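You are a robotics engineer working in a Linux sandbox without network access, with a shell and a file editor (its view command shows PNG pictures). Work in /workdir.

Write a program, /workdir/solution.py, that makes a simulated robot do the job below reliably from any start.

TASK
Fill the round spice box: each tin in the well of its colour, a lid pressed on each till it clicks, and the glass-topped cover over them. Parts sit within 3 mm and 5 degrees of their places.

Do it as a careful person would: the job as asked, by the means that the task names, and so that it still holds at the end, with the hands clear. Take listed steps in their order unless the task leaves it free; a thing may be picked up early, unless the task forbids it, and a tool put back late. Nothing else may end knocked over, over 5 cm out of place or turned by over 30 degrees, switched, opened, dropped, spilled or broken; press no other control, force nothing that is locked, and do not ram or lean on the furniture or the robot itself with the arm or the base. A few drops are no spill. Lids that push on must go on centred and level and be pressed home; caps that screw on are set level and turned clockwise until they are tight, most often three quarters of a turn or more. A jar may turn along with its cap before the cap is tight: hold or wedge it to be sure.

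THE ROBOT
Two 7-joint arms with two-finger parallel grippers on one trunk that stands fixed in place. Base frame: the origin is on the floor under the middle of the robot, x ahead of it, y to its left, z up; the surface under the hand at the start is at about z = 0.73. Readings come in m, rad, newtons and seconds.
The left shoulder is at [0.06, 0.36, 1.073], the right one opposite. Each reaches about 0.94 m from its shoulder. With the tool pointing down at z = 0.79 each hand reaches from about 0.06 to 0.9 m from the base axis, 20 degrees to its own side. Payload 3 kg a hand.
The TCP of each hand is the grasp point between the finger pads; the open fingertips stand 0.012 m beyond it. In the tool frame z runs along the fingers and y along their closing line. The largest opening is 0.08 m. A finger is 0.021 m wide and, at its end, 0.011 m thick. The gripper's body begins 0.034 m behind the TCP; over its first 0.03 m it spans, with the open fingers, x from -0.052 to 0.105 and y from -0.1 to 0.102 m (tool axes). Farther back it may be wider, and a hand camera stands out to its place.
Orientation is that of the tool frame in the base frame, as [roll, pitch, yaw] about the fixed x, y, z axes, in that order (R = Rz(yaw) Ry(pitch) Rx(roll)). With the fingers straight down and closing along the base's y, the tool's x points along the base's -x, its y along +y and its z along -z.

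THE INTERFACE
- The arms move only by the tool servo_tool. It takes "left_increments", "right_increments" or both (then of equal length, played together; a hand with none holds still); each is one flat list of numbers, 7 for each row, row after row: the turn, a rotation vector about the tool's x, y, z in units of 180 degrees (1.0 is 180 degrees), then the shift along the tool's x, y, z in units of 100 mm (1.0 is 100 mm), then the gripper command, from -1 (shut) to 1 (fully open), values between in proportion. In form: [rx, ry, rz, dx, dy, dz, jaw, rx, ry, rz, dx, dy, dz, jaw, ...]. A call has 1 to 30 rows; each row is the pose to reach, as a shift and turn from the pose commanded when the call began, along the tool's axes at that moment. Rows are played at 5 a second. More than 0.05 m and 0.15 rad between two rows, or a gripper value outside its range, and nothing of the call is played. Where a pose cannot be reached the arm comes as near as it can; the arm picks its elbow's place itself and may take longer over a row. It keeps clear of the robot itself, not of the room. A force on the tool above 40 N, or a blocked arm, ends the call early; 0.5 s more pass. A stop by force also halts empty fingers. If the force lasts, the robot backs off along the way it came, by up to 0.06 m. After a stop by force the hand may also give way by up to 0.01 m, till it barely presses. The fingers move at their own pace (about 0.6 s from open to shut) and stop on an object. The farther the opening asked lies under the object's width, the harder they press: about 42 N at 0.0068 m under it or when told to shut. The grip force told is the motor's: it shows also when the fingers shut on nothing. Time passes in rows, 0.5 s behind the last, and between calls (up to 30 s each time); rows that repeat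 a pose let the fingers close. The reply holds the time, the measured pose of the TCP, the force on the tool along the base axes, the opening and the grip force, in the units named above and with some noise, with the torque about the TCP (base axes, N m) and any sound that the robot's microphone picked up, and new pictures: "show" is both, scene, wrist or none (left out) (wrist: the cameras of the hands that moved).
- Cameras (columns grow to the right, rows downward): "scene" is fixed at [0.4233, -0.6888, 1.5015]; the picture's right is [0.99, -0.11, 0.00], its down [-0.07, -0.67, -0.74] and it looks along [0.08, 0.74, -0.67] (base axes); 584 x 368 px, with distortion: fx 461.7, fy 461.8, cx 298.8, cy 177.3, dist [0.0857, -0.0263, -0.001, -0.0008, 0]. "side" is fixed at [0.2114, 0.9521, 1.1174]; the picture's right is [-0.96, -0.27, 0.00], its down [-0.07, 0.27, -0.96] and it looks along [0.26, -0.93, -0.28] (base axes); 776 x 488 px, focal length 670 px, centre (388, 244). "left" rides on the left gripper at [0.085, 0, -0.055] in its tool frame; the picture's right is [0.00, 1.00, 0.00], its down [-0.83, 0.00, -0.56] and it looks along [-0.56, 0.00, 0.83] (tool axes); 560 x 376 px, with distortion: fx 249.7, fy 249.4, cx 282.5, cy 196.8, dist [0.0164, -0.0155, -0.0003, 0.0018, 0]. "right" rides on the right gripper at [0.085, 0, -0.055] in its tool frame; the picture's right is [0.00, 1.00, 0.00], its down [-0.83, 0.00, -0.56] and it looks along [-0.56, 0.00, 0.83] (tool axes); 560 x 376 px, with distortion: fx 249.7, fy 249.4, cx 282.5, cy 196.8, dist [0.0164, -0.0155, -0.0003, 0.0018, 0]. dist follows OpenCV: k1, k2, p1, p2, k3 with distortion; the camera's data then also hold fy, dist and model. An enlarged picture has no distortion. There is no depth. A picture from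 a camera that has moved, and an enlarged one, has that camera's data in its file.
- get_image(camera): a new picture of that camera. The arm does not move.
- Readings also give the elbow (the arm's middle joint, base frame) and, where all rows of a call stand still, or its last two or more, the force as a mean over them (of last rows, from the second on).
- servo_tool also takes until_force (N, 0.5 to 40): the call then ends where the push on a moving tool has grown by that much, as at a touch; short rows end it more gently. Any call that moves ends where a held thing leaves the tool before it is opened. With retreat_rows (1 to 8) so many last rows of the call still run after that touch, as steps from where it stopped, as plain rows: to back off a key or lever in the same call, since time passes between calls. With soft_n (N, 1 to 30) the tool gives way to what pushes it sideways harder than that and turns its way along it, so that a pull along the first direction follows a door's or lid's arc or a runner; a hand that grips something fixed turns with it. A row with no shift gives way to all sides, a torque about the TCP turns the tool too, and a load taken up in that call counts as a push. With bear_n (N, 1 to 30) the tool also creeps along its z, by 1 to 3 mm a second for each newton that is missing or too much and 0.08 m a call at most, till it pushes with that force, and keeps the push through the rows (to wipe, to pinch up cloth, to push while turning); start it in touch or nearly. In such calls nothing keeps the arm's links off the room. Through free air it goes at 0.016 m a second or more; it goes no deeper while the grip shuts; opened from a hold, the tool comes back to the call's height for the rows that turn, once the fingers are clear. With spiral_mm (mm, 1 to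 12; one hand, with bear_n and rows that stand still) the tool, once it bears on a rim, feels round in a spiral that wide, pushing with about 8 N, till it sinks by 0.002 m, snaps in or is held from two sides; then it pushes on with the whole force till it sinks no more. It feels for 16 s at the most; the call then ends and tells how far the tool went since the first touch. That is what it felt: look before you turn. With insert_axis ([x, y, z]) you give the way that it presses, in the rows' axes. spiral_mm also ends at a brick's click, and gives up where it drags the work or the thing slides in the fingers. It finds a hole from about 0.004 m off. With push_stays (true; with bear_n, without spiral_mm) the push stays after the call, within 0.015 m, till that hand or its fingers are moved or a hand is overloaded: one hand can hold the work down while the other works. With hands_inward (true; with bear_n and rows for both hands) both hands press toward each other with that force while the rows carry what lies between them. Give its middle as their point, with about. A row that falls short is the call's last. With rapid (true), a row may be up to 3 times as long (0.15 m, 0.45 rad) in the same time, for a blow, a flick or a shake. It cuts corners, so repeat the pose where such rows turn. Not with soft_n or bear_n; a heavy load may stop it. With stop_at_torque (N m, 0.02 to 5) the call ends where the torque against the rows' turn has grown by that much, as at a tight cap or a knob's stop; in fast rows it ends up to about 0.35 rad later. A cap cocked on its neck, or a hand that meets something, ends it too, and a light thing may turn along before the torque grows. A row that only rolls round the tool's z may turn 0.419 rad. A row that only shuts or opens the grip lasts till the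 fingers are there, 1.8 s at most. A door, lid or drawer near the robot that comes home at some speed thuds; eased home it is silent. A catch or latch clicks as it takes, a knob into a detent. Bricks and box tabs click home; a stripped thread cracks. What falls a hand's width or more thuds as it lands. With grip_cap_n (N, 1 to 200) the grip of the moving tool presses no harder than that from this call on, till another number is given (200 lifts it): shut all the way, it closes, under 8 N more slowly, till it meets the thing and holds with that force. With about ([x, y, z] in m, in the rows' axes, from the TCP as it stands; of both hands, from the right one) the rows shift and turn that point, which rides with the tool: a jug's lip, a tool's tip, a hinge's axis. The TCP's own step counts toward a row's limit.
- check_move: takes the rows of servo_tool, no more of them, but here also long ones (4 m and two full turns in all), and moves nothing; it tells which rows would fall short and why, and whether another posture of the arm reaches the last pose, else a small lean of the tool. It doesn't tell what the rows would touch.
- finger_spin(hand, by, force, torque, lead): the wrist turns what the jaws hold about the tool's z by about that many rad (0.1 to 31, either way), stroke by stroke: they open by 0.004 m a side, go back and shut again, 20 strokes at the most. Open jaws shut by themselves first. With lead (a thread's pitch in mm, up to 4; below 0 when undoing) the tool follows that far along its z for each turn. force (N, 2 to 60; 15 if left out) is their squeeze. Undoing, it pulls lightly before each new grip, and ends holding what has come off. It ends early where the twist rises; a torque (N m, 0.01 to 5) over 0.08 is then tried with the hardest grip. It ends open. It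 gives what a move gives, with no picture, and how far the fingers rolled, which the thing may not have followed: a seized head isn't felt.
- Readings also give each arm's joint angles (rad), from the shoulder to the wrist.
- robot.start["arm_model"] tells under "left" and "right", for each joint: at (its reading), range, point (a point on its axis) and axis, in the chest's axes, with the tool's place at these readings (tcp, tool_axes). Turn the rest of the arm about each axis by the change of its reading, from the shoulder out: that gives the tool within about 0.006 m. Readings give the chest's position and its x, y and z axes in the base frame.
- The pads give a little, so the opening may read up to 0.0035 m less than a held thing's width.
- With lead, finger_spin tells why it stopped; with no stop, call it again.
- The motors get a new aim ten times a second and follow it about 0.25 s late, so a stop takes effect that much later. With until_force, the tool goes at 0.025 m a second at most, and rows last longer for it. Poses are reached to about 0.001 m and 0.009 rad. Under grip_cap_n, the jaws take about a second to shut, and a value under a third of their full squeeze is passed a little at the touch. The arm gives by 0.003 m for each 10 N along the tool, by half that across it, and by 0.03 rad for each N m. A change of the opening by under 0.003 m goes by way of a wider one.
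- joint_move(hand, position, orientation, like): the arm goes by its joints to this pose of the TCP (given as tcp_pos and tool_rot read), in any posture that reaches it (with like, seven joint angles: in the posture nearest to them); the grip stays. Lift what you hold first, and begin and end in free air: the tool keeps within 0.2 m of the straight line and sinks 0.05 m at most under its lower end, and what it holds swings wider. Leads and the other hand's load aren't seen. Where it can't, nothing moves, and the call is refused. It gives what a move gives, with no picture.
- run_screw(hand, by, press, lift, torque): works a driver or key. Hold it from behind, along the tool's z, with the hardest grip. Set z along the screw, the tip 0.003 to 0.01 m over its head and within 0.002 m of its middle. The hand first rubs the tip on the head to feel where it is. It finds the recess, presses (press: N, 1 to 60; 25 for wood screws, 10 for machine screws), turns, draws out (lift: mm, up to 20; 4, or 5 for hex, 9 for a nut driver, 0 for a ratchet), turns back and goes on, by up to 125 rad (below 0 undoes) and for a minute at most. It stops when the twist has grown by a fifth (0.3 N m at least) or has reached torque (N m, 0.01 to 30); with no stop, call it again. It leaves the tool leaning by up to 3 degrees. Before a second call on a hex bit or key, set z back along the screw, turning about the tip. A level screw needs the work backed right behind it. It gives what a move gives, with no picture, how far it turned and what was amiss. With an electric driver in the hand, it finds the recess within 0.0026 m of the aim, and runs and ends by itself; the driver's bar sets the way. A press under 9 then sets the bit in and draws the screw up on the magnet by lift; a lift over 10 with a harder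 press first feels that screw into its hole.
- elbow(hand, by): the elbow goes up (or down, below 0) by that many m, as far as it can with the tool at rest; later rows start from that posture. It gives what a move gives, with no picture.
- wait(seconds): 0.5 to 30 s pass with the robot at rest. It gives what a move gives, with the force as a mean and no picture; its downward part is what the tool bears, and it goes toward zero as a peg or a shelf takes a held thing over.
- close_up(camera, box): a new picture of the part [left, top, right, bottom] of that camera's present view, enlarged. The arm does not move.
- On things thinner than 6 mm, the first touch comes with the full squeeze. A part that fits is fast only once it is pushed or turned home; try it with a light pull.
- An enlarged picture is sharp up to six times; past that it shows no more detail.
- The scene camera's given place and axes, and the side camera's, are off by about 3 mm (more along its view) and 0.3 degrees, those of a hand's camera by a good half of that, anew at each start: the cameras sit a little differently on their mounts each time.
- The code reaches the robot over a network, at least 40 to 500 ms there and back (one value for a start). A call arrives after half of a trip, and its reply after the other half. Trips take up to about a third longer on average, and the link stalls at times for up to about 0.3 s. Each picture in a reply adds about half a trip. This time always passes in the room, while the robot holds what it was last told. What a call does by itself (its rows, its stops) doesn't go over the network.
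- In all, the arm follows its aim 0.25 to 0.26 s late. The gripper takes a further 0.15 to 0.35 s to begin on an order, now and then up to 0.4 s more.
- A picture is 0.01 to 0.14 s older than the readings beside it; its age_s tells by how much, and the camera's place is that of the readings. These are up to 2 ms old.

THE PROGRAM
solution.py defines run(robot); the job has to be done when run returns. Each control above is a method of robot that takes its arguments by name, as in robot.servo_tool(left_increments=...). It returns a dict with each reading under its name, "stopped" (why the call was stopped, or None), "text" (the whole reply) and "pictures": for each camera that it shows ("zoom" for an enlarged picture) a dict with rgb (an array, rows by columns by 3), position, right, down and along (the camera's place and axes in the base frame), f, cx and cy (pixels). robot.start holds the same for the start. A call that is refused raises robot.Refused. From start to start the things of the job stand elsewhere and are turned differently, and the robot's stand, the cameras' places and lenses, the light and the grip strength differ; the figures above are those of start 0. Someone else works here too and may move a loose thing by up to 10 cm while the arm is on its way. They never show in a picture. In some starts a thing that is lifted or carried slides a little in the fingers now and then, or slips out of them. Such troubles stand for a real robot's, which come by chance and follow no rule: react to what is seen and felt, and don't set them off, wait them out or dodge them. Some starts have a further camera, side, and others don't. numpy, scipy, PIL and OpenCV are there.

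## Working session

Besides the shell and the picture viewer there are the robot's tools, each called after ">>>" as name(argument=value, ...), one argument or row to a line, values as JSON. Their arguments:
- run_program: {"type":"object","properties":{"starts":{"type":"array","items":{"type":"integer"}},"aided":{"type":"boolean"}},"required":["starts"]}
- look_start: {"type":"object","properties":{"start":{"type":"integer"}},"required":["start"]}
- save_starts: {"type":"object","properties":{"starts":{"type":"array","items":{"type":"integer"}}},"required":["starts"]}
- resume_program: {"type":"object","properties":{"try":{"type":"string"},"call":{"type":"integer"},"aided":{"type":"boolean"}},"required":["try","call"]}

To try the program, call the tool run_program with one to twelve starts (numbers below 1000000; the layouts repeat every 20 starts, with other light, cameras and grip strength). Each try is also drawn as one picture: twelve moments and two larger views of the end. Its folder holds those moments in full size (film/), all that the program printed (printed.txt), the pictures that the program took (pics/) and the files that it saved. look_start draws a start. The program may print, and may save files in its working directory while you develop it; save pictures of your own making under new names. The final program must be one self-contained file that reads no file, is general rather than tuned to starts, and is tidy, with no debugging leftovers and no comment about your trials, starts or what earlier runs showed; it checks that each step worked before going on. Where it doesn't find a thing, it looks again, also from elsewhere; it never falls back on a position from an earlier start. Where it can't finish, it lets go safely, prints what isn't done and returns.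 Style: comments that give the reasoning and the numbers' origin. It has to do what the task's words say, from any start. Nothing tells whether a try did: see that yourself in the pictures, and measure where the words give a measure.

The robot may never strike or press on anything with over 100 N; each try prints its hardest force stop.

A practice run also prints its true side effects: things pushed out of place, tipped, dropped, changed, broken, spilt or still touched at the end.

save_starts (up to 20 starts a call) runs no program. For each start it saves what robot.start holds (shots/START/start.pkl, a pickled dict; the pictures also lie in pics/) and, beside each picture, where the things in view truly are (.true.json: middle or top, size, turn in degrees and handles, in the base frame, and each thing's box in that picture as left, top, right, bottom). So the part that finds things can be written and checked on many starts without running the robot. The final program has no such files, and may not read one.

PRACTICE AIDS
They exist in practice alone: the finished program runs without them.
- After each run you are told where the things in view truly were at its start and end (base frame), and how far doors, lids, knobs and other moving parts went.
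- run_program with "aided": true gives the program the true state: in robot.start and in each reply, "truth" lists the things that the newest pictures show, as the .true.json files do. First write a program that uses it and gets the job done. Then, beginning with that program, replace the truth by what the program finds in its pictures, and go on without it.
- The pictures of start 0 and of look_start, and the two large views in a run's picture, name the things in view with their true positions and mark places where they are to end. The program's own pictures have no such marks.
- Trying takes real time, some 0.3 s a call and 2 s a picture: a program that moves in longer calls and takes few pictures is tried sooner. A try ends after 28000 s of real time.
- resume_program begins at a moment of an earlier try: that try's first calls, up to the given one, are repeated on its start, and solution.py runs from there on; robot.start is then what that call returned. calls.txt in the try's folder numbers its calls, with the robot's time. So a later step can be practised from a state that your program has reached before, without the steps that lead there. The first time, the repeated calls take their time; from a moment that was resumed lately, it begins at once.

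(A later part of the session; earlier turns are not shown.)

```bash
cd /workdir; cmp solution.py dev/final_v4.py && echo same; ls runs/035_start199; cat runs/035_start199/printed.txt; wc -l runs/035_start199/calls.txt; wc -l dev/p0_head.py dev/p1_vision.py dev/p2_motion.py dev/p3_job.py
```

```text
same
calls.txt
film
film.png
pics
printed.txt
solution.py
Looking again: the hand touched something beside a lid
Looking again: the hand touched something beside a lid
Looking again: the hand touched something beside a lid
Looking again: the hand touched something beside a lid
Looking again: the hand touched something beside a lid
Not done: the lid of the black tin, the lid of the red tin, the cover
373 runs/035_start199/calls.txt
  115 dev/p0_head.py
  506 dev/p1_vision.py
  281 dev/p2_motion.py
  685 dev/p3_job.py
 1587 total
```

```bash
cd /workdir; cat dev/p0_head.py; cat dev/p2_motion.py
```

```text
"""Fill the round spice box: tins into their wells, a lid on each, the cover on top.

The hand cameras do all the seeing. A survey from above maps the parts and the
instruction card; the painted rings of the block then serve to calibrate both
cameras. Each part is measured again just before it is gripped, and once more in
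the fingers, together with its place, just before it is set down. Whenever a look
or a touch disagrees with the map, the table is surveyed anew.

Lengths are in metres, angles in radians, and "height" is above the table top.
"""
import contextlib
import copy
import itertools
from dataclasses import dataclass

import cv2
import numpy as np
from scipy import ndimage
from scipy.optimize import least_squares, linear_sum_assignment
from scipy.spatial.transform import Rotation

# Sizes of the parts, measured in calibrated hand-camera pictures and by touch.
TABLE_Z = 0.73            # as given; the calibration refines it
TABLE_DEPTH = 0.59
BLOCK_R, BLOCK_H = 0.106, 0.030
STEP_H = 0.022            # the shoulder of the block on which the cover rests
WELL_PITCH, WELL_FLOOR = 0.0683, 0.012
RING_R = 0.0275           # outer edge of the painted ring round a well
TIN_R, TIN_H = 0.023, 0.044
BAND_H = 0.0365           # above this the tin's wall is bare steel
RIM_R = 0.0216            # middle of the tin's 1 mm wide steel rim
LID_R, LID_H = 0.0255, 0.012
WINDOW_R, LID_TOP_R = 0.017, 0.0248     # edges of the lid's flat steel ring
TIN_SEATED_H = WELL_FLOOR + TIN_H
LID_SEATED_H = 0.060
COVER_R, COVER_H, GLASS_R = 0.106, 0.046, 0.0887
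KNOB_R, KNOB_H = 0.014, 0.076
CARD_WIDTH, CARD_H, CARD_DEPTH = 0.42, 0.265, 0.153     # it leans back by 30 degrees

# Each kind of part: its radius and height, its foot's height when it is home and
# where it first meets its seat, and the width by which the fingers take it.
RADIUS = {"tin": TIN_R, "lid": LID_R, "cover": COVER_R}
HEIGHT = {"tin": TIN_H, "lid": LID_H, "cover": COVER_H}
HOME = {"tin": WELL_FLOOR, "lid": LID_SEATED_H - LID_H, "cover": STEP_H}
MOUTH = {"tin": BLOCK_H, "lid": TIN_SEATED_H, "cover": BLOCK_H}
WIDTH = {"tin": 2 * TIN_R, "lid": 2 * LID_R, "cover": 2 * KNOB_R}

# The colours in the order of the card, as the hand cameras show them on the painted
# rings and on the tins' walls, which the table lights from below.
COLOURS = {"green": ((62, 98, 51), (36, 43, 17)),
           "blue": ((61, 75, 113), (32, 32, 38)),
           "yellow": ((121, 96, 27), (74, 56, 10)),
           "red": ((94, 32, 24), (59, 21, 10)),
           "black": ((35, 30, 26), (28, 21, 11)),
           "purple": ((99, 67, 108), (44, 27, 33)),
           "white": ((186, 179, 160), (75, 66, 48))}

UP = np.array([0.0, 0.0, 1.0])
# The hand camera in the tool frame: its place, and its right, down, along axes.
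CAMERA_AT = np.array([0.085, 0.0, -0.055])
CAMERA_AXES = np.array([[0, 1, 0], [-0.8277, 0, -0.5612], [-0.5612, 0, 0.8277]]).T


def unit_circle(n):
    angle = np.arange(n) * 2 * np.pi / n
    return np.column_stack([np.cos(angle), np.sin(angle), np.zeros(n)])


def about_z(angle):
    cos, sin = np.cos(angle), np.sin(angle)
    return np.array([[cos, -sin, 0], [sin, cos, 0], [0, 0, 1]])


def attitude(yaw, lean):
    """The tool's axes. Poses are (x, y, z, yaw, lean) throughout.

    lean tips the hand toward its camera, about the closing line. That line stays
    level, so a part gripped with some lean is level again at that lean and any yaw.
    """
    cos, sin = np.cos(lean), np.sin(lean)
    return about_z(yaw) @ np.array([[-cos, 0, sin], [0, 1, 0], [-sin, 0, -cos]])


def at_height(point, z):
    return np.array([point[0], point[1], z])


def apart(a, b):
    """Distance as seen from above."""
    return float(np.hypot(a[0] - b[0], a[1] - b[1]))


def corners(low, high):
    return np.array(list(itertools.product(*zip(low, high))))


def sheet(low, high, spacing):
    """A grid of points between two corners."""
    axes = [np.linspace(a, b, int(np.ceil((b - a) / spacing)) + 1) for a, b in zip(low, high)]
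    return np.stack(np.meshgrid(*axes), axis=-1).reshape(-1, 3)


def finger_boxes(opening):
    """Both fingers in the tool frame: a slim tip, and from 16 mm up (by touch) a thicker part."""
    y = opening / 2
    return [((-0.0105, side * y, z0), (0.0105, side * (y + thick), z1))
            for side in (-1, 1)
            for z0, z1, thick in ((-0.004, 0.012, 0.012), (-0.036, -0.004, 0.026))]


def cylinder(foot, radius, height, axes=np.eye(3)):
    """Points on a cylinder's wall, about 6 mm apart round it and 12 mm along it."""
    circle = radius * unit_circle(int(radius * 1000) + 1)
    levels = np.linspace(0, height, int(height / 0.012) + 2)
    return np.vstack([circle + level * UP for level in levels]) @ axes.T + foot


# ---------------------------------------------------------------------- arms

class Trouble(Exception):
    """A look or a touch disagreed with the map."""


class OutOfReach(Trouble):
    """An arm went only as near to a pose as it could."""


def raised(pose, by):
    return pose + [0, 0, by, 0, 0]


def between(start, end, step, turn_step):
    """Evenly spaced poses after start, up to end."""
    change = end - start
    n = np.ceil(max(np.linalg.norm(change[:3]) / step, np.linalg.norm(change[3:]) / turn_step, 1))
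    return [start + change * k / n for k in range(1, int(n) + 1)]


@dataclass(eq=False)
class Part:
    """A part that isn't home yet."""
    kind: str
    top: np.ndarray             # the middle of its top; of the cover's glass
    shade: np.ndarray = None
    colour: str = None
    heading: float = None       # of a tin that has fallen on its side: the way that its top faces

    @property
    def fallen(self):
        return self.heading is not None

    def axis(self):
        return about_z(self.heading)[:, 0] if self.fallen else UP

    def foot(self):
        return self.top - HEIGHT[self.kind] * self.axis()

    def bounds(self):
        """The upright cylinder round it, as (foot, radius, height)."""
        if self.fallen:
            return (self.top + self.foot()) / 2 - TIN_R * UP, np.hypot(TIN_R, TIN_H / 2), 2 * TIN_R
        return self.foot(), RADIUS[self.kind], HEIGHT[self.kind]


# Beyond these leans the hand's back or its camera would come within 1 cm of the table.
LEAN_LIMITS = (-1.0, 0.65)


@dataclass
class Load:
    """A part in the fingers."""
    part: Part
    top: np.ndarray             # the middle of its top in the tool frame
    lean: float                 # the lean at which it is level
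    origin: np.ndarray          # the pose at which it was taken
    fast: bool = False          # a lid that has snapped onto its tin

    @property
    def kind(self):
        return self.part.kind

    def axes(self):
        return attitude(0, self.lean).T

    def foot(self):
        return self.top - HEIGHT[self.kind] * self.axes()[:, 2]

    def pose_over(self, foot, yaw):
        """The pose that stands the part on this point: level, or as nearly so as the hand can lean."""
        lean = np.clip(self.lean, *LEAN_LIMITS)
        foot = foot + RADIUS[self.kind] * abs(np.sin(self.lean - lean)) * UP
        return np.array([*(foot - attitude(yaw, lean) @ self.foot()), yaw, lean])


# The hand in the tool frame, within the span that the robot's data give and checked by
# touch. Body and wrist are slabs with round ends: half length, radius, from z, to z.
HAND_SLABS = [(0.055, 0.052, -0.11, -0.034), (0.0, 0.052, -0.28, -0.034)]
CAMERA_BOX = ((0.0, -0.022, -0.16), (0.107, 0.022, -0.045))


def clearance(points, pose, opening, load=None):
    """The least gap between the obstacles' points and the hand at this pose, with its load."""
    def gap(beyond):
        return (np.linalg.norm(beyond.clip(0), axis=1) + beyond.max(1).clip(None, 0)).min(initial=0.05)

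    def slab_gap(q, half, radius, low, high):
        x, y, z = q.T
        return gap(np.column_stack([np.hypot(x, (abs(y) - half).clip(0)) - radius,
                                    np.maximum(low - z, z - high)]))

    q = (points - pose[:3]) @ attitude(*pose[3:])
    q = q[(abs(q[:, :2]) < 0.15).all(1) & (q[:, 2] < 0.12)]
    gaps = [gap(np.maximum(np.minimum(a, b) - q, q - np.maximum(a, b)))
            for a, b in [CAMERA_BOX] + finger_boxes(opening)]
    gaps += [slab_gap(q, *slab) for slab in HAND_SLABS]
    if load:
        gaps.append(slab_gap((q - load.top) @ load.axes(), 0, RADIUS[load.kind], -HEIGHT[load.kind], 0))
    return min(gaps)


class Arm:
    """One arm: its readings, the pose it was last told to reach (its aim), and its camera."""

    def __init__(self, robot, name):
        self.robot, self.name = robot, name
        self.side = 1 if name == "left" else -1
        self.lens = robot.start["pictures"][name]
        self.mount = np.zeros(6)
        self.table_z = None     # the table's level in this arm's own readings
        self.load = None
        self.read(robot.start)
        self.jaw, self.aim = 0.08, np.zeros(5)
        self.aim_here()

    def read(self, reply):
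        self.at = np.array(reply[self.name + "_tcp_pos"])
        self.axes = Rotation.from_euler("xyz", reply[self.name + "_tool_rot"]).as_matrix()
        self.width = reply[self.name + "_gripper_width"]
        self.joints = reply[self.name + "_joint angles"]

    def aim_here(self):
        self.told_at, self.told_axes = self.at, self.axes
        # The yaw counts on past half a turn, so that the wrist goes back the way it came.
        _, yaw = np.unwrap([self.aim[3], np.arctan2(-self.axes[0, 1], self.axes[1, 1])])
        self.aim = np.array([*self.at, yaw, -np.arcsin(self.axes[2, 0])])

    def aim_at(self, pose):
        self.aim, self.told_at, self.told_axes = pose, pose[:3], attitude(*pose[3:])

    def rows(self, poses):
        """The poses as rows of servo_tool: turns and shifts from the pose last told, along its axes."""
        numbers, spin = [], np.zeros(3)
        for pose in poses:
            last, spin = spin, Rotation.from_matrix(self.told_axes.T @ attitude(*pose[3:])).as_rotvec()
            # Past half a turn the vector would jump to the other side, and the wrist with it.
            if spin @ last < -1:
                spin *= 1 - 2 * np.pi / np.linalg.norm(spin)
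            shift = (pose[:3] - self.told_at) @ self.told_axes
            numbers += [*spin / np.pi, *shift * 10, self.jaw / 0.04 - 1]
        return [float(x) for x in numbers]

    def servo(self, rows, **options):
        """One call of servo_tool. Raises Trouble if the load is lost."""
        reply = self.robot.servo_tool(**{self.name + "_increments": rows}, **options)
        self.read(reply)
        if self.load and "snap" in reply["text"]:
            self.load.fast = True
        if reply["stopped"] or "soft_n" in options:
            self.aim_here()
        if self.load and self.width < WIDTH[self.load.kind] - 0.008:
            kind, self.load = self.load.kind, None
            raise Trouble(f"the {kind} slipped out of the {self.name} hand")
        return reply

    def move(self, *stops):
        """Go through free air from stop to stop, and come to rest at the last."""
        poses, start = [], self.aim
        for stop in stops:
            # The arm follows a row late: a repeated row keeps it from cutting the corner.
            poses += between(start, stop, 0.03 if self.load else 0.04, 0.13) + [stop]
            start = stop
        poses.append(start)
        for k in range(0, len(poses), 30):
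            reply = self.servo(self.rows(poses[k:k + 30]))
            if reply["stopped"]:
                raise Trouble(reply["stopped"])
            if "out of reach" in reply["text"]:
                self.aim_here()
                raise OutOfReach(f"the {self.name} arm fell short")
            self.aim_at(poses[k:k + 30][-1])
        # Rows count from a pose that the robot doesn't report. Its tally here is drawn a
        # quarter of the way toward each reading at rest, so that it can't drift away.
        twist = Rotation.from_matrix(self.told_axes.T @ self.axes).as_rotvec()
        self.told_at = self.told_at + (self.at - self.told_at) / 4
        self.told_axes = self.told_axes @ Rotation.from_rotvec(twist / 4).as_matrix()

    def lower(self, z, force, aside=(0, 0)):
        """Go straight down to z, or till the push has grown by this force. True if it did."""
        start = self.aim + [*aside, 0, 0, 0]
        end = raised(start, z - start[2])
        reply = self.servo(self.rows(between(start, end, 0.005, 0.13) + [end]), until_force=force)
        if not reply["stopped"]:
            self.aim_at(end)
        elif "row's line" in reply["stopped"]:
            self.aim_at(raised(end, self.at[2] - z))
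        return bool(reply["stopped"])

    def press(self, z, force, aside=(0, 0)):
        """Like lower, but giving way sideways, so that a chamfer can lead the load in.

        A stop acts 0.25 s late; at 6 mm a second that adds only 5 N.
        """
        start = self.aim + [*aside, 0, 0, 0]
        rows = self.rows(between(start, raised(start, z - start[2]), 0.0012, 0.13)[:30])
        return bool(self.servo(rows, until_force=force, soft_n=1)["stopped"])

    def set_jaws(self, opening):
        self.jaw = opening
        self.servo([0.0] * 6 + [float(opening / 0.04 - 1)])

    def wound_up(self):
        """Over many moves the upper arm creeps round its own axis, till it meets a joint's limit."""
        return abs(self.joints[2]) > 0.7

    def unwind(self, posture):
        """Take the posture nearest to these joint angles, with the tool back where it is."""
        angles = Rotation.from_matrix(attitude(*self.aim[3:])).as_euler("xyz")
        self.read(self.robot.joint_move(hand=self.name, position=self.aim[:3].tolist(),
                                        orientation=angles.tolist(), like=posture))
        self.aim_here()

    def strain(self, pose):
        """0 where the arm has room to spare, 1 or more where it is stretched out or folded up.

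        By the arm's model the wrist sits 0.207 behind the TCP and 0.088 aside, and the
        elbow lets it be 0.21 to 0.72 from the shoulder. It turns from -3.65 to 2.08.
        """
        to_wrist = pose[:3] - 0.207 * attitude(*pose[3:])[:, 2] - [0.06, 0.36 * self.side, 1.073]
        span = np.hypot(np.hypot(*to_wrist[:2]) - 0.088, to_wrist[2])
        twist = pose[3] - np.arctan2(to_wrist[1], to_wrist[0])
        return max(0, (span - 0.68) / 0.035, (0.30 - span) / 0.06,
                   (twist - 1.7) / 0.3, (-3.2 - twist) / 0.3)

    def can_reach(self, stops):
        rows = self.rows([p for a, b in zip([self.aim] + stops, stops) for p in between(a, b, 1.0, 0.6)])
        return "every row is in reach" in self.robot.check_move(**{self.name + "_increments": rows})["text"]

    def look(self, points=None):
        """A picture of the hand's camera, enlarged to the part that shows these points."""
        if points is None:
            picture = self.robot.get_image(camera=self.name)["pictures"][self.name]
        else:
            right, down, along = (self.axes @ CAMERA_AXES).T
            now = dict(self.lens, position=self.at + self.axes @ CAMERA_AT,
                       right=right, down=down, along=along)
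            size = np.array(self.lens["rgb"].shape[1::-1])
            pixels = View(now, self.mount, self.width).project(points).clip(0, size)
            box = [int(x) for x in (*pixels.min(0), *pixels.max(0))]
            picture = self.robot.close_up(camera=self.name, box=box)["pictures"]["zoom"]
        view = View(picture, self.mount, self.width)
        self.at, self.axes = view.tool_at, view.tool_axes
        return view

    def look_at_load(self, also=np.empty((0, 3))):
        """Measure how the load sits in the fingers, in which it may have slid or tipped."""
        load = self.load
        view = self.look(np.vstack([also, cylinder(self.load_foot(), RADIUS[load.kind] + 0.008,
                                                   HEIGHT[load.kind])]))
        seen = measure_held(view.within(self.at, self.axes), load.kind, load.top, load.lean)
        if seen:
            load.top, load.lean = seen
        return view

    def load_foot(self):
        return self.at + self.axes @ self.load.foot()

    def load_lowest(self):
        """The level of the load's lowest edge."""
        axis = self.axes @ self.load.axes()[:, 2]
        return self.load_foot()[2] - RADIUS[self.load.kind] * np.hypot(*axis[:2])

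    def load_bodies(self):
        """What the load hides from the camera; through the cover's glass it sees the block."""
        load = self.load
        if not load:
            return []
        axes = self.axes @ load.axes()
        if load.kind != "cover":
            return [cylinder(self.load_foot(), RADIUS[load.kind] + 0.001, HEIGHT[load.kind], axes)]
        top = self.at + self.axes @ load.top
        wall = [cylinder(self.load_foot(), r, COVER_H, axes).reshape(-1, int(r * 1000) + 1, 3)
                for r in (COVER_R + 0.001, GLASS_R - 0.001)]
        wall = [w[:, np.linspace(0, w.shape[1] - 1, 25).astype(int)] for w in wall]
        wall[1] = wall[1][-1:]
        return [cylinder(top, KNOB_R + 0.002, KNOB_H - COVER_H, axes)] + [
            np.vstack([w[:, k:k + 2].reshape(-1, 3) for w in wall]) for k in range(24)]
```

```bash
cd /workdir; sed -n 1,330p dev/p3_job.py
```

```text
# ------------------------------------------------------------------- the map

@dataclass(eq=False)
class Well:
    colour: str
    tin: bool = False
    lid: bool = False


class Table:
    """What stands where."""

    def __init__(self):
        self.z = TABLE_Z
        self.block = None       # x, y, yaw
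        self.card = None        # x, y, yaw of the middle of its foot
        self.surroundings = []  # points on the card, the wall and the basket
        self.edges = None       # the least and the greatest x, y of the table top
        self.wells = []
        self.parts = []
        self.covered = False

    def place(self, well, height):
        return at_height(well_places(self.block)[self.wells.index(well)], self.z + height)

    def on_card(self, points):
        return np.asarray(points) @ about_z(self.card[2]).T + at_height(self.card, self.z)

    def card_body(self, height=0.0):
        """The card with the stand behind it, from this height up."""
        outline = (CARD_DEPTH * height / CARD_H, height), (CARD_DEPTH, CARD_H), (CARD_DEPTH, height)
        return self.on_card([(x, side * CARD_WIDTH / 2, z) for side in (-1, 1) for x, z in outline])

    def map_card(self, plan, views):
        score, card = find_card(plan, views, self.z, self.block[0] + BLOCK_R)
        note("card", score, card * 1000)
        if score > 0.5:
            self.card = card

    def map_surroundings(self, views):
        """The card, the wall at the table's far edge, and the basket beyond its right edge."""
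        foot, beside = at_height(self.card, self.z), CARD_WIDTH / 2 + np.arange(0.03, 0.1, 0.004)
        far = table_edge(views, foot + [0.12, 0, 0], np.array([1, 0, 0]), np.append(beside, -beside))[0]
        left, right = (table_edge(views, foot + [0, side * beside[0], 0], np.array([0, side, 0]),
                                  side * np.arange(-0.15, 0.3, 0.01))[1] for side in (1, -1))
        note("edges", (far - foot[0]) * 1000, (left - foot[1]) * 1000, (right - foot[1]) * 1000)
        self.edges = np.array([(far - TABLE_DEPTH, right), (far, left)])
        # The card's face and the two sides of its stand: a box, sheared to a wedge.
        wedge = sheet((0, -CARD_WIDTH / 2, 0), (CARD_DEPTH, CARD_WIDTH / 2, CARD_H), 0.01)
        wedge = wedge[(wedge[:, 0] == 0) | (abs(wedge[:, 1]) == CARD_WIDTH / 2)]
        wedge[:, 0] += (CARD_DEPTH - wedge[:, 0]) * wedge[:, 2] / CARD_H
        self.surroundings = [self.on_card(wedge), sheet((far, -0.6, self.z), (far, 0.6, self.z + 0.6), 0.012)]
        # The basket's rim, and the cloths in it: from and to how far beyond the edge, and how high.
        for inner, outer, height in ((0.045, 0.075, 0.033), (0.075, 0.2, 0.058)):
            self.surroundings.append(sheet((far - 0.6, right - outer, self.z + height),
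                                           (far, right - inner, self.z + height), 0.015))

    def cylinders(self, but=None):
        """Everything round, as (foot, radius, height)."""
        things = [(at_height(self.block, self.z), BLOCK_R, BLOCK_H)]
        for well in self.wells:
            if well.tin and well is not but:
                radius, height = (LID_R, LID_SEATED_H) if well.lid else (TIN_R, TIN_SEATED_H)
                things.append((self.place(well, BLOCK_H), radius, height - BLOCK_H))
        covers = [at_height(self.block, self.z + STEP_H)] if self.covered else []
        for part in self.parts:
            if part is not but and part.kind == "cover":
                covers.append(part.foot())
            elif part is not but:
                things.append(part.bounds())
        for foot in covers:
            things += [(foot, COVER_R, COVER_H), (foot + COVER_H * UP, KNOB_R, KNOB_H - COVER_H)]
        return things

    def bodies(self, z, but=None):
        """What may hide a rim at this level from a camera above."""
        return [self.card_body(z - self.z)] + [
            cylinder(at_height(foot, max(foot[2], z)), radius + 0.001, foot[2] + height - max(foot[2], z))
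            for foot, radius, height in self.cylinders(but) if foot[2] + height > z + 0.002]

    def obstacles(self, but=None):
        """Points on all that the hands must not touch."""
        points = list(self.surroundings)
        for foot, radius, height in self.cylinders(but):
            points.append(cylinder(foot, radius, height))
            points += [cylinder(foot + height * UP, r, 0) for r in np.arange(radius - 0.02, 0.02, -0.02)]
        return np.unique(np.vstack(points), axis=0)

    def vacant(self, xy, radius, inset=0.0):
        """Where, of these places, a thing of this radius could stand, this far within the edges."""
        free = ((xy > self.edges[0] + inset) & (xy < self.edges[1] - inset)).all(-1)
        # Each of two things may be 3 mm off on the map.
        for foot, other, _ in self.cylinders():
            free &= np.linalg.norm(xy - foot[:2], axis=-1) > other + radius - 0.006
        return free

    def ring_shades(self, views):
        return [ring_shade(views, at_height(place, self.z + BLOCK_H)) for place in well_places(self.block)]

    def map_block(self, plan, views):
        """Find the block again, and see which of its wells are still filled and if it is covered."""
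        # The wells show by their rings when empty, else by the tins or lids in them.
        scores = [plan.joint_score(views, self.z + height, RIMS[kind]) for kind, height in
                  (("well", BLOCK_H), ("tin", TIN_SEATED_H), ("lid", LID_SEATED_H))]
        yaws = self.block[2] + np.radians(np.arange(-30, 30, 1))
        best, block = best_pattern(plan, np.max(scores, axis=0), yaws)
        if best < 0.5:
            return False
        self.block = block
        # The pattern repeats every 60 degrees; the rings' colours tell which turn it is.
        outer, names = self.ring_shades(views)[1:], [well.colour for well in self.wells[1:]]
        misfits = [shade_costs(outer[k:] + outer[:k], names, 0).trace() for k in range(6)]
        self.block[2] += np.argmin(misfits) * np.pi / 3
        tins, lids = (plan.value(score, well_places(self.block)) for score in scores[1:])
        note("block", best, self.block * 1000, "turn", np.array(misfits), "tins", tins, "lids", lids)
        # The record is only overruled where hardly anything of the rim shows.
        for well, tin, lid in zip(self.wells, tins, lids):
            well.lid = well.lid and lid > 0.5
            well.tin = well.tin and (well.lid or tin > 0.3)
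        glass = plan.joint_score(views, self.z + STEP_H + COVER_H, RIMS["cover"])
        self.covered = plan.value(glass, self.block[None])[0] > 0.55
        return True

    def map_parts(self, plan, views, held):
        """Find the parts that are neither home nor held. Returns the kinds that are missing."""
        due = {"cover": not self.covered, "tin": sum(not well.tin for well in self.wells),
               "lid": sum(not well.lid for well in self.wells)}
        self.parts = []

        def lacking(kind):
            return due[kind] - sum(part.kind == kind for part in self.parts + held)

        for kind, rims, least in (("cover", "cover", 0.55), ("lid", "lid", 0.6), ("tin", "far tin", 0.38)):
            z = self.z + HEIGHT[kind]
            peaks = plan.peaks(plan.joint_score(views, z, RIMS[rims]), least) if lacking(kind) else []
            note(kind, lacking(kind), [round(float(v), 2) for v, _ in peaks[:lacking(kind) + 2]])
            for _, xy in peaks:
                if lacking(kind) and self.vacant(xy, RADIUS[kind]):
                    self.parts.append(Part(kind, at_height(xy, z)))
        # A tin that isn't seen standing may lie on its side, where something hides the wood.
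        for middle in self.strange_places(plan, views) if lacking("tin") else []:
            found = lacking("tin") and find_fallen(views, middle, 0.02, np.radians(np.arange(-175, 181, 5)))
            if found:
                tin = Part("tin", found[0], heading=found[1])
                if self.vacant(tin.bounds()[0][:2], 0.015):
                    self.parts.append(tin)
        missing = [kind for kind in due for _ in range(lacking(kind))]
        # A fallen tin is named by what is left over, and read once it stands again.
        tins = [part for part in self.parts if part.kind == "tin" and not part.fallen]
        for tin in tins:
            tin.shade = self.read_shade(tin, views)
        self.name_tins([part.colour for part in held])
        return missing + ["tin's colour"] * (sum(tin.shade is None for tin in tins) > 1)

    def strange_places(self, plan, views):
        """The places at which something that isn't on the map hides the wood; the plainest first."""
        strange = unlike_wood(plan, views, self.z + TIN_R, self.vacant(plan.xy, 0.009, inset=0.025))
        # The wood's grain stays under 0.02. The black tin, which differs least, makes 0.15.
        peaks = plan.peaks(ndimage.uniform_filter(strange, round(0.03 / plan.cell)), 0.05)
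        note("strange", [(round(float(v), 2), np.round(xy * 1000).tolist()) for v, xy in peaks[:10]])
        return [at_height(xy, self.z + TIN_R) for _, xy in peaks[:10]]

    def name_tins(self, held):
        """Each loose tin gets one of the colours that are neither home nor in a hand."""
        tins = [part for part in self.parts if part.kind == "tin"]
        names = [well.colour for well in self.wells if not well.tin and well.colour not in held]
        for tin, name in zip(tins, name_colours([tin.shade for tin in tins], names, 1)):
            tin.colour = name

    def read_shade(self, tin, views):
        foot = tin.foot()
        nearer = [[cylinder(f, r + 0.002, h + 0.001) for f, r, h in self.cylinders(tin)
                   if apart(f, view.at) - r < apart(foot, view.at)] for view in views]
        return wall_shade([view.without(b) for view, b in zip(views, nearer)], foot)

    def still_to_do(self):
        return ([f"the {well.colour} tin" for well in self.wells if not well.tin]
                + [f"the lid of the {well.colour} tin" for well in self.wells if not well.lid]
                + ["the tins and their lids"] * (not self.wells) + ["the cover"] * (not self.covered))


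# ------------------------------------------------------------------- the job

LOOK_Z = 1.03           # survey height of the TCP: 3 cm above the card's top
# Places to survey from, from the middle of the card's foot to either side. Two of them
# look into the pocket between the card's side and the wall.
LOOKOUTS = ((-0.02, 0.27), (-0.07, 0.35), (-0.12, 0.07), (-0.30, 0.0), (-0.28, 0.27))
# Where a hand waits, and the arm's joint angles there with the elbow straight above.
REST = (0.36, 0.52)
REST_POSTURE = [-0.49, -0.6, 0.0, 2.75, 0.0, 1.0, -0.49]
YAWS = np.radians(np.arange(-90, 91, 5))
# Leaning more than UPRIGHT, the camera sees a held part's rim nearly edge on. Leaning
# more than STEEPEST, it would come within 1 cm of the table.
LEANS = (-0.4, -0.3, -0.2, -0.15, -0.1, -0.05, 0.0, 0.05, 0.1, 0.25, 0.35, 0.45, 0.55, 0.65)
UPRIGHT = 0.12
STEEPEST = {"tin": 0.65, "lid": 0.45, "cover": UPRIGHT}
# A fallen tin is taken across its wall, at one of these turns from its heading and leans.
# Leaning over to the other limit then brings it to within 0.57 rad of upright; up to about
# 0.8 it settles on its foot by itself.
FALLEN_GRIPS = [(np.pi, lean) for lean in (0.55, 0.4, 0.2, 0.0)] + [(0, lean) for lean in (-0.8, -0.6, -0.4)]
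PLAY = 0.012            # the jaws open this much wider than a part to go round it
RELEASE = 0.007         # and this much to let go of it between its neighbours
GRIP = {"tin": 0.039, "lid": 0.015, "cover": 0.070}     # the TCP above a part's foot
# From this height of the TCP the camera has the whole part in view, and the
# fingertips pass over all that stands on the table.
HOVER = {"tin": 0.095, "lid": 0.095, "cover": 0.16}
CARRY = {"tin": 0.070, "lid": 0.094, "cover": 0.072}    # a part's foot over its place
# A part that is stood down may seem this high above the table; a lid under it would make 0.012.
SLACK = 0.01
# A chamfer leads a part in from 2 mm off. If it stays caught, these offsets are tried,
# first along the camera's line of sight, where the measures are weakest.
NUDGES = 0.0016 * np.array([(0, 0, 0), (0, 0, 0), (-1, 0, 0), (1, 0, 0), (0, 1, 0), (0, -1, 0)])


def rest_pose(arm, lean):
    return np.array([REST[0], REST[1] * arm.side, LOOK_Z, 0, lean])


class Job:
    def __init__(self, robot):
        self.robot = robot
        self.arms = [Arm(robot, "left"), Arm(robot, "right")]
        self.table = Table()
        self.surveys = 0
        self.bumps = []         # grips on the way to which a hand touched something

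    # .............................................................. travelling

    def route(self, arm, goal):
        """Stops that lead the hand to the goal clear of everything.

        The straight way is tried first, then ways that go higher or back from the card.
        """
        points, start, opening = self.table.obstacles(), arm.aim, max(arm.jaw, arm.width)
        # The way needn't be wider than its ends, but the goal may not lie inside anything.
        at_start, at_goal = (clearance(points, p, opening, arm.load) for p in (start, goal))
        enough = min(0.01, at_start, max(at_goal, -0.002)) - 0.002
        detours = sorted(itertools.product((0, 0.06, 0.12, 0.2), (0, 0.03, 0.07, 0.15, 0.25)), key=sum)
        for back, up in detours:
            stops = [goal]
            if back or up:
                x, z = max(start[0], goal[0]) - back, min(start[2], goal[2]) + up
                bends = [np.array([min(p[0], x), p[1], max(p[2], z), *p[3:]]) for p in (start, goal)]
                stops = [p for p in bends if (p != start).any() and (p != goal).any()] + stops
            poses = (p for a, b in zip([start] + stops, stops) for p in between(a, b, 0.012, 0.12))
            if all(clearance(points, p, opening, arm.load) >= enough for p in poses):
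                return stops
        raise Trouble(f"the {arm.name} hand has no clear way")

    def go(self, arm, goal):
        # Till the surroundings are mapped, all moves stay high up or near the block.
        arm.move(*(self.route(arm, goal) if self.table.surroundings else [goal]))

    def rest(self, arm):
        self.go(arm, rest_pose(arm, np.clip(arm.load.lean, *LEAN_LIMITS) if arm.load else 0))
        if arm.wound_up() and not arm.load:
            arm.unwind(REST_POSTURE)
            note("unwound", arm.name, np.array(arm.joints))

    def make_way(self, arm, goal):
        """Send the other hand to its rest if it is near this hand's goal."""
        other = self.arms[arm is self.arms[0]]
        if other.side * other.aim[1] < 0.5 and other.side * (other.aim[1] - goal[1]) < 0.45:
            self.rest(other)

    def in_reach(self, arm, pose, lift):
        """True if the hand can come down to the pose from this far above it, and get away again."""
        self.make_way(arm, pose)
        stops = [raised(pose, lift), pose]
        # Leaning in line with the forearm may turn the wrist over; it then can't come upright.
        if pose[4] > UPRIGHT:
            stops += [stops[0], rest_pose(arm, 0)]
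        return arm.can_reach(stops)

    def travel(self, arm, goal):
        if arm.wound_up() and not arm.load:
            self.rest(arm)
        self.make_way(arm, goal)
        self.go(arm, goal)

    def look_from(self, arm, pose, points=None):
        # A view from as near as the arm gets will do.
        with contextlib.suppress(OutOfReach):
            self.travel(arm, pose)
        return arm.look(points).without(arm.load_bodies())

    # ............................................................... surveying

    def look_down(self, arm, x, y, yaw=0.0):
        # Leaning 0.3 rad back, the camera looks nearly straight down.
        pose = np.array([x, y, LOOK_Z, yaw, -0.3])
        while arm.strain(pose) > 0.5 and pose[0] > 0.45:
            pose[0] -= 0.02
        return self.look_from(arm, pose)

    def prepare(self):
        """Find the block and the card, calibrate the cameras, and read the wells' colours."""
        table, views = self.table, []
        for arm in self.arms:
            arm.move(raised(arm.aim, max(0, LOOK_Z - arm.aim[2])))
        plan = Plan((0.15, -0.55), (1.0, 0.55), 0.0015)
        # Two views a hand cover the middle of what it reaches; two more go farther out.
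        for places in (((0.42, 0.25), (0.52, 0.1)), ((0.56, 0.3), (0.34, 0.32))):
            views += [self.look_down(arm, x, y * arm.side) for arm in self.arms for x, y in places]
            rings = plan.joint_score(views, table.z + BLOCK_H, RIMS["well"])
            score, table.block = best_pattern(plan, rings, np.radians(np.arange(0, 60, 2)))
            table.map_card(plan, views)
            if score > 0.5 and table.card is not None:
                break
        else:
            raise Trouble("the block or the card wasn't found")
        rings = [view for arm in self.arms[::-1] for view in self.calibrate(arm)]
        table.wells = [Well(name) for name in name_colours(table.ring_shades(rings), list(COLOURS), 0)]

    def calibrate(self, arm):
        """Find how the camera sits on the hand, from three different views of the rings."""
        table, views, sightings = self.table, [], []
        middle = at_height(table.block, table.z + BLOCK_H)
        # Turning the hand tells the camera's error from the block's place, and the second
        # height tells it from the table's level.
        for yaw, lean, height in ((0, -0.45, 0.22), (-1.2, -0.1, 0.16), (1.2, -0.1, 0.16)):
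            axes = attitude(yaw, lean)
            along = axes @ CAMERA_AXES[:, 2]
            camera = middle + along * height / along[2]
            pose = np.array([*(camera - axes @ CAMERA_AT), yaw, lean])
            views.append(self.look_from(arm, pose, middle + BLOCK_R * unit_circle(24)))
            sightings += ring_sightings(views[-1], table.block, middle[2])
        if len(sightings) < 12 or len({id(view) for view, _, _ in sightings}) < 3:
```

```bash
cd /workdir; sed -n 330,700p dev/p3_job.py
```

```text
        if len(sightings) < 12 or len({id(view) for view, _, _ in sightings}) < 3:
            raise Trouble("too few rings were seen to calibrate a camera")
        mount, z, block, miss = solve_mount(sightings, table.block, TABLE_Z)
        note("mount", arm.name, mount[:3] * 1000, z * 1000, miss * 1000)
        # A ring is placed to a tenth of a millimetre, unless the block moved between the views.
        if miss > 0.0002:
            raise Trouble("the views of the rings don't agree")
        arm.mount, arm.table_z, table.z, table.block = mount, z, z, block
        return views

    def survey(self):
        """Map the table; look again, from a little elsewhere, as long as something is missing."""
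        table = self.table
        plan = Plan(table.card[:2] - (0.55, 0.48), table.card[:2] + (0.2, 0.48), 0.0015)
        for _ in range(3):
            x, y, yaw = (0.025, 0.03, 0.35) * np.sin(self.surveys * np.array([2.0, 1.1, 1.6]))
            self.surveys += 1
            views = [self.look_down(arm, table.card[0] + dx + x, table.card[1] + dy * arm.side + y, yaw)
                     for arm in self.arms for dx, dy in LOOKOUTS]
            table.map_card(plan, views)
            views = [view.without([table.card_body()]) for view in views]
            table.map_surroundings(views)
            held = [arm.load.part for arm in self.arms if arm.load]
            missing = table.map_parts(plan, views, held) if table.map_block(plan, views) else ["block"]
            if not missing:
                return
            print("Not seen:", ", ".join(missing))
        if "block" in missing:
            raise Trouble("the block wasn't found")

    # ................................................................. picking

    def seat(self, kind, well):
        """Where the foot of a part of this kind is to end."""
        table = self.table
        return table.place(well, HOME[kind]) if well else at_height(table.block, table.z + HOME[kind])

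    def well_for(self, part):
        """A tin's own well; for a lid the middle one first, then from left to right."""
        table = self.table
        if part.kind == "tin":
            return next(well for well in table.wells if well.colour == part.colour)
        if part.kind == "lid":
            return min((well for well in table.wells if well.tin and not well.lid),
                       key=lambda well: (well is not table.wells[0], -table.place(well, 0)[1]))
        return None

    @staticmethod
    def grips(part, steepest):
        """The ways to take the part: yaw, lean, and how far that lean is from the best."""
        if part.fallen:
            return [(part.heading + turn + 2 * np.pi * n, lean, abs(0.55 - lean if turn else 0.95 + lean))
                    for turn, lean in FALLEN_GRIPS for n in (-1, 0)]
        return [(yaw, lean, abs(lean)) for yaw in YAWS for lean in LEANS if lean <= steepest]

    @staticmethod
    def grip_pose(part, yaw, lean):
        # A leaning fingertip reaches down with its corner, 0.0105 from its middle.
        rise = 0.0105 * abs(np.sin(lean)) - 0.012 * (1 - np.cos(lean))
        if part.fallen:
            # Near the top, so that the hand stays high when it stands the tin up, and
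            # with the fingertips 4 mm above any lid.
            return np.array([*(part.top - 0.01 * part.axis() + (0.005 + rise) * UP), yaw, lean])
        return np.array([*(part.foot() + (GRIP[part.kind] + rise) * UP), yaw, lean])

    def choose_grip(self, part, steepest):
        """The hand and pose with which to take the part: clear of things, then plain and near."""
        kind, points = part.kind, self.table.obstacles(but=part)
        points = points[np.linalg.norm(points - part.top, axis=1) < 0.45]
        seat, options = self.seat(kind, self.well_for(part)), []
        for yaw, lean, tilt in self.grips(part, steepest):
            pose = self.grip_pose(part, yaw, lean)
            lifted = raised(pose, CARRY[kind])
            over_seat = np.array([*seat[:2], lifted[2], 0, min(lean, UPRIGHT)])
            gap = min(clearance(points, p, WIDTH[kind] + PLAY) for p in (pose, lifted))
            # Each time that a like grip has touched something, its gap is taken for 4 mm less.
            doubt = 0.004 * sum(apart(pose, bump) < 0.02 and np.linalg.norm((pose - bump)[3:]) < 0.18
                                for bump in self.bumps)
            # A millimetre under 8 of gap costs as much as 0.1 rad of lean or 1 rad of yaw.
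            cost = 150 * (max(0, 0.008 - gap) + doubt) + 0.15 * abs(yaw) + 1.5 * tilt
            for arm in self.arms:
                strain = max(arm.strain(p) for p in (pose, lifted, over_seat))
                offside = max(0, (self.table.block[1] - part.top[1]) * arm.side)
                if strain < 1 and gap > -0.002:
                    options.append((cost + 3 * offside + 0.3 * strain, arm, pose))
        for _, arm, pose in sorted(options, key=lambda option: option[0])[:40]:
            if self.in_reach(arm, pose, CARRY[kind]):
                note("grip", kind, part.colour, part.top[:2], arm.name, np.degrees(pose[3:]), clearance(points, pose, WIDTH[kind] + PLAY) * 1000, arm.strain(pose))
                return arm, pose
        raise Trouble(f"no grip on a {kind} is clear and in reach")

    def find_again(self, arm, part):
        """Measure the part from close above. Returns how far that is from its place on the map."""
        table, (foot, radius, height) = self.table, part.bounds()
        view = arm.look(cylinder(foot, radius + 0.012, height))
        clear = view.without(table.bodies(part.top[2], but=part))
        if part.fallen:
            headings = part.heading + np.radians(np.arange(-12, 13, 3))
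            top, _ = find_fallen([clear], foot + TIN_R * UP, 0.01, headings) or (None, None)
        else:
            top = measure(clear, part.kind, part.top, 0.01)
        if top is None:
            raise Trouble(f"a {part.kind} is no longer where it was seen")
        note("seen", (top - part.top)[:2] * 1000)
        shift, part.top = (top - part.top)[:2], top
        if part.kind == "tin" and not part.fallen:
            seen = table.read_shade(part, [view])
            part.shade = part.shade if seen is None else seen
            table.name_tins([])
            note("shade", part.colour, part.shade - shade(COLOURS[part.colour][1]))
        return shift

    def pick(self, part, steepest):
        """Take the part and lift it. Returns the arm that holds it."""
        table, kind = self.table, part.kind
        arm, pose = self.choose_grip(part, steepest)
        table.z = arm.table_z
        part.top[2] = table.z + (TIN_R if part.fallen else HEIGHT[kind])
        arm.jaw = WIDTH[kind] + PLAY
        # Leaning toward the camera lowers it by about 0.1 m a radian.
        self.travel(arm, np.array([*pose[:2], table.z + HOVER[kind] + 0.1 * max(0, pose[4]), *pose[3:]]))
        shift = self.find_again(arm, part)
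        pose = self.grip_pose(part, *pose[3:])
        if arm.lower(pose[2] + 0.03, 4, shift) or arm.lower(pose[2], 4, 0.5 * (pose[:2] - arm.at[:2])):
            self.bumps.append(pose)
            raise Trouble(f"the hand touched something beside a {kind}")
        offset = (part.top - arm.at) @ arm.axes
        arm.set_jaws(0)
        note("gripped", offset * 1000, arm.width * 1000)
        # The pads give by about 1.5 mm.
        if abs(arm.width - WIDTH[kind] + 0.0015) > 0.003:
            raise Trouble(f"the fingers didn't close on a {kind}")
        # Closing, the fingers have centred the part between them.
        axis = part.axis() @ arm.axes
        arm.load = Load(part, offset * [1, 0, 1], np.arctan2(-axis[0], -axis[2]), pose)
        table.parts.remove(part)
        arm.move(raised(arm.aim, CARRY[kind]))
        return arm

    def fetch(self, part):
        """Pick the part. If it has fallen or needs a steep grip, stand it down and take it again."""
        arm = self.pick(part, STEEPEST[part.kind])
        if part.fallen or arm.load.origin[4] > UPRIGHT:
            self.stand_down(arm)
            arm = self.pick(part, UPRIGHT)
        return arm

    # ................................................................. placing

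    def setting_yaw(self, arm, well):
        """The yaw near the present one with which the open fingers fit best round the seat."""
        load, options = arm.load, []
        points, seat = self.table.obstacles(but=well), self.seat(load.kind, well)
        points = points[np.linalg.norm(points - seat, axis=1) < 0.45]
        for yaw in YAWS:
            pose = load.pose_over(seat, yaw)
            if arm.strain(pose) < 1:
                gap = clearance(points, pose, WIDTH[load.kind] + RELEASE)
                # A millimetre under 6 of gap costs as much as turning by 2 rad.
                cost = 200 * max(0, 0.006 - gap) + 0.1 * abs(yaw - arm.aim[3]) + 0.05 * abs(yaw)
                options.append((cost, yaw))
        if not options:
            raise Trouble(f"the {arm.name} hand can't reach the block")
        return min(options)[1]

    def measure_seat(self, arm, view, well):
        """Where the load's foot is to end, by the tin for a lid, else by the wells; or None."""
        table, kind = self.table, arm.load.kind
        view = view.without(arm.load_bodies())
        if kind == "lid":
            rim = table.place(well, TIN_SEATED_H)
            seen = measure(view.without(table.bodies(rim[2], but=well)), "tin", rim, 0.008)
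            note("tin at", None if seen is None else (seen - rim)[:2] * 1000)
            return None if seen is None else at_height(seen, table.z + HOME[kind])
        by, z = ("well", table.z + BLOCK_H) if kind == "tin" else ("lid", table.z + LID_SEATED_H)
        pose = measure_block(view.without(table.bodies(z)), by, table.block, z)
        # Beyond the survey's error the block has been moved, perhaps by more than a whole well.
        if pose is None or apart(pose, table.block) > 0.006:
            return None
        note("block", (pose - table.block) * 1000)
        table.block = pose
        return self.seat(kind, well)

    def put(self, arm):
        """Set the load into its place, press it home and let go."""
        table, load, kind = self.table, arm.load, arm.load.kind
        table.z, well = arm.table_z, self.well_for(load.part)
        yaw, seat = self.setting_yaw(arm, well), self.seat(kind, well)
        around_seat = (cylinder(table.place(well, MOUTH[kind]), 0.036, 0) if kind == "lid" else
                       cylinder(at_height(table.block, table.z + BLOCK_H), BLOCK_R, 0))
        for attempt, nudge in enumerate(NUDGES):
            self.travel(arm, load.pose_over(at_height(seat, table.z + CARRY[kind]), yaw))
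            view = arm.look_at_load(around_seat)
            seen = self.measure_seat(arm, view, well)
            if seen is not None:
                seat = seen
            elif kind == "lid" and attempt:
                # The tin has come up with the lid, which proves it fast. Both go back down.
                load.fast = True
            else:
                raise Trouble(f"the place for a {kind} is no longer where it was")
            # A part that has tipped is better stood down and taken afresh than forced in.
            if abs(load.lean - load.origin[4]) > 0.06 and not load.fast:
                raise Trouble(f"a {kind} has tipped in the fingers")
            if self.press_home(arm, seat + about_z(yaw) @ nudge, yaw):
                break
            arm.move(raised(arm.aim, table.z + CARRY[kind] - arm.load_foot()[2]))
        else:
            raise Trouble(f"a {kind} doesn't go home")
        arm.load = None
        arm.set_jaws(WIDTH[kind] + RELEASE)
        if well:
            setattr(well, kind, True)
        arm.move(raised(arm.aim, 0.05))
        top = seat + HEIGHT[kind] * UP
        seen = measure(arm.look(cylinder(top, RADIUS[kind] + 0.008, 0)), kind, top, 0.004)
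        note("left at", None if seen is None else (seen - top)[:2] * 1000)
        if seen is None:
            raise Trouble(f"a {kind} that was let go isn't seen in its place")
        table.covered = kind == "cover"

    def press_home(self, arm, seat, yaw):
        """Lower the load onto its seat. True if it went all the way, and a lid clicked."""
        load, kind = arm.load, arm.load.kind

        def over_seat(z):
            return load.pose_over(at_height(seat, z), yaw)

        arm.move(over_seat(arm.load_foot()[2]))
        # Friction keeps the arm a little off its aim, by the same amount as long as it goes
        # on downward. So the aim is corrected on the way, by the miss of the stage before.
        miss = np.zeros(2)
        for z in (arm.load_foot()[2] - 0.012, self.table.z + MOUTH[kind] + 0.005):
            touched = arm.lower(over_seat(z)[2], 5, 0.7 * miss)
            miss = (seat - arm.load_foot())[:2] * (not touched)
            note("  miss", miss * 1000, touched or "")
            if touched:
                break
        # A lid clicks at about 3 N. Much more than 10 N would turn a caught part in the pads.
        for aside in (0.6 * miss, (0, 0)):
            stopped = arm.press(over_seat(seat[2] - 0.007)[2], 10, aside)
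            note("  press", stopped, load.fast, (arm.load_foot() - seat) * 1000)
            if abs(arm.load_foot()[2] - seat[2]) > 0.0015:
                arm.look_at_load()
            short = abs(arm.load_foot()[2] - seat[2])
            # The camera tells a slide to about 1.5 mm; a part that is caught stands 4 mm high or more.
            if kind != "lid" and stopped and short < 0.0025:
                return True
            # A lid that is fast is home, unless its tin stands on the block, 18 mm high.
            if kind == "lid" and load.fast and short < 0.009:
                return True
        return False

    def standing_pose(self, arm):
        """The pose that stands the load on the free spot nearest to where it was taken.

        There must also be room to take it again with an upright hand, by twice the map's
        error. If there is no such spot, the load goes back to where it came from.
        """
        table, load, points = self.table, arm.load, self.table.obstacles()
        low, high = table.edges + [[0.04], [-0.04]]
        spots = sheet((*low, arm.table_z), (table.card[0] + 0.05, high[1], arm.table_z), 0.015)
        # A hand that leans far over does so best sideways, where the wrist has most freedom.
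        yaws = (1.4, -1.4, 0.7, -0.7, 0.0) if load.part.fallen else (load.origin[3], 0.0)

        def has_room(pose, held=None):
            return arm.strain(pose) < 0.8 and clearance(points, pose, WIDTH[load.kind] + PLAY, held) > 0.012

        poses = (load.pose_over(spot, yaw)
                 for spot in sorted(spots, key=lambda spot: apart(spot, load.origin)) for yaw in yaws
                 if has_room(np.array([*(spot + GRIP[load.kind] * UP), yaw, 0]))
                 and has_room(load.pose_over(spot, yaw), load))
        return next((pose for pose in itertools.islice(poses, 40)
                     if self.in_reach(arm, raised(pose, -SLACK), CARRY[load.kind])), load.origin)

    def stand_down(self, arm, slack=SLACK):
        """Stand the load on the table, to take it afresh or to have the hand free to look round."""
        load, kind, standing = arm.load, arm.load.kind, self.standing_pose(arm)
        note("stand down", standing[:2] * 1000, np.degrees(standing[3:]), standing is load.origin)
        self.travel(arm, raised(standing, CARRY[kind]))
        touched = arm.lower(standing[2] + 0.015, 4) or arm.press(standing[2] - SLACK, 4)
        note("  stood", touched, (arm.load_lowest() - arm.table_z) * 1000)
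        if touched and arm.load_lowest() > arm.table_z + slack:
            arm.look_at_load()
        if touched and arm.load_lowest() < arm.table_z + slack:
            load.part.top, load.part.heading = at_height(arm.load_foot(), arm.table_z + HEIGHT[kind]), None
            self.table.parts.append(load.part)
            arm.load = None
            arm.set_jaws(WIDTH[kind] + PLAY)
        arm.move(raised(arm.aim, CARRY[kind]))
        if arm.load:
            raise Trouble(f"a {kind} couldn't be stood down")

    # ................................................................ the order

    def next_part(self):
        """Tins in the card's order, then lids from left to right, then the cover."""
        table = self.table
        kind = ("tin" if not all(well.tin for well in table.wells) else
                "lid" if not all(well.lid for well in table.wells) else "cover")
        parts = [part for part in table.parts if part.kind == kind]
        if not parts:
            raise Trouble(f"no {kind} is in sight")
        # A fallen tin comes last, when there is most room round it.
        return min(parts, key=lambda p: (p.fallen, list(COLOURS).index(p.colour) if p.colour else -p.top[1]))

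    def back_off(self, slack=SLACK):
        """Lift the hands out from between things, and stand down what they hold."""
        for arm in self.arms:
            if not arm.load and arm.jaw == 0:
                arm.set_jaws(min(0.08, arm.width + RELEASE))
            with contextlib.suppress(OutOfReach):
                if arm.aim[2] < self.table.z + 0.12:
                    arm.move(raised(arm.aim, self.table.z + 0.12 - arm.aim[2]))
            if arm.load:
                # If the map is too stale for that, the hand keeps its load till after the survey.
                with contextlib.suppress(Trouble):
                    self.stand_down(arm, slack)
            if not arm.load:
                arm.jaw = 0.08

    def fill(self):
        """Map the table and do what is still to be done."""
        self.back_off()
        if not self.table.wells:
            self.prepare()
        self.survey()
        for arm in self.arms:
            if arm.load:
                # The spot has just been seen to be free, so whatever touches is the load itself.
                self.stand_down(arm, slack=np.inf)
        while not self.table.covered:
            self.put(self.fetch(self.next_part()))

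    def work(self):
        """Go on after each trouble, till five in a row have brought the job no further."""
        setbacks, least_left = 0, np.inf
        while not self.table.covered and setbacks < 5:
            try:
                self.fill()
            except (Trouble, self.robot.Refused) as trouble:
                note("TROUBLE", trouble)
                print("Looking again:", trouble)
                left = len(self.table.still_to_do()) if self.table.wells else np.inf
                setbacks, least_left = 1 if left < least_left else setbacks + 1, min(left, least_left)
        with contextlib.suppress(Trouble, self.robot.Refused):
            self.back_off(slack=np.inf)
        for arm in self.arms:
            with contextlib.suppress(Trouble, self.robot.Refused):
                self.rest(arm)
        if not self.table.covered:
            print("Not done:", ", ".join(self.table.still_to_do()))


def run(robot):
    Job(robot).work()
```

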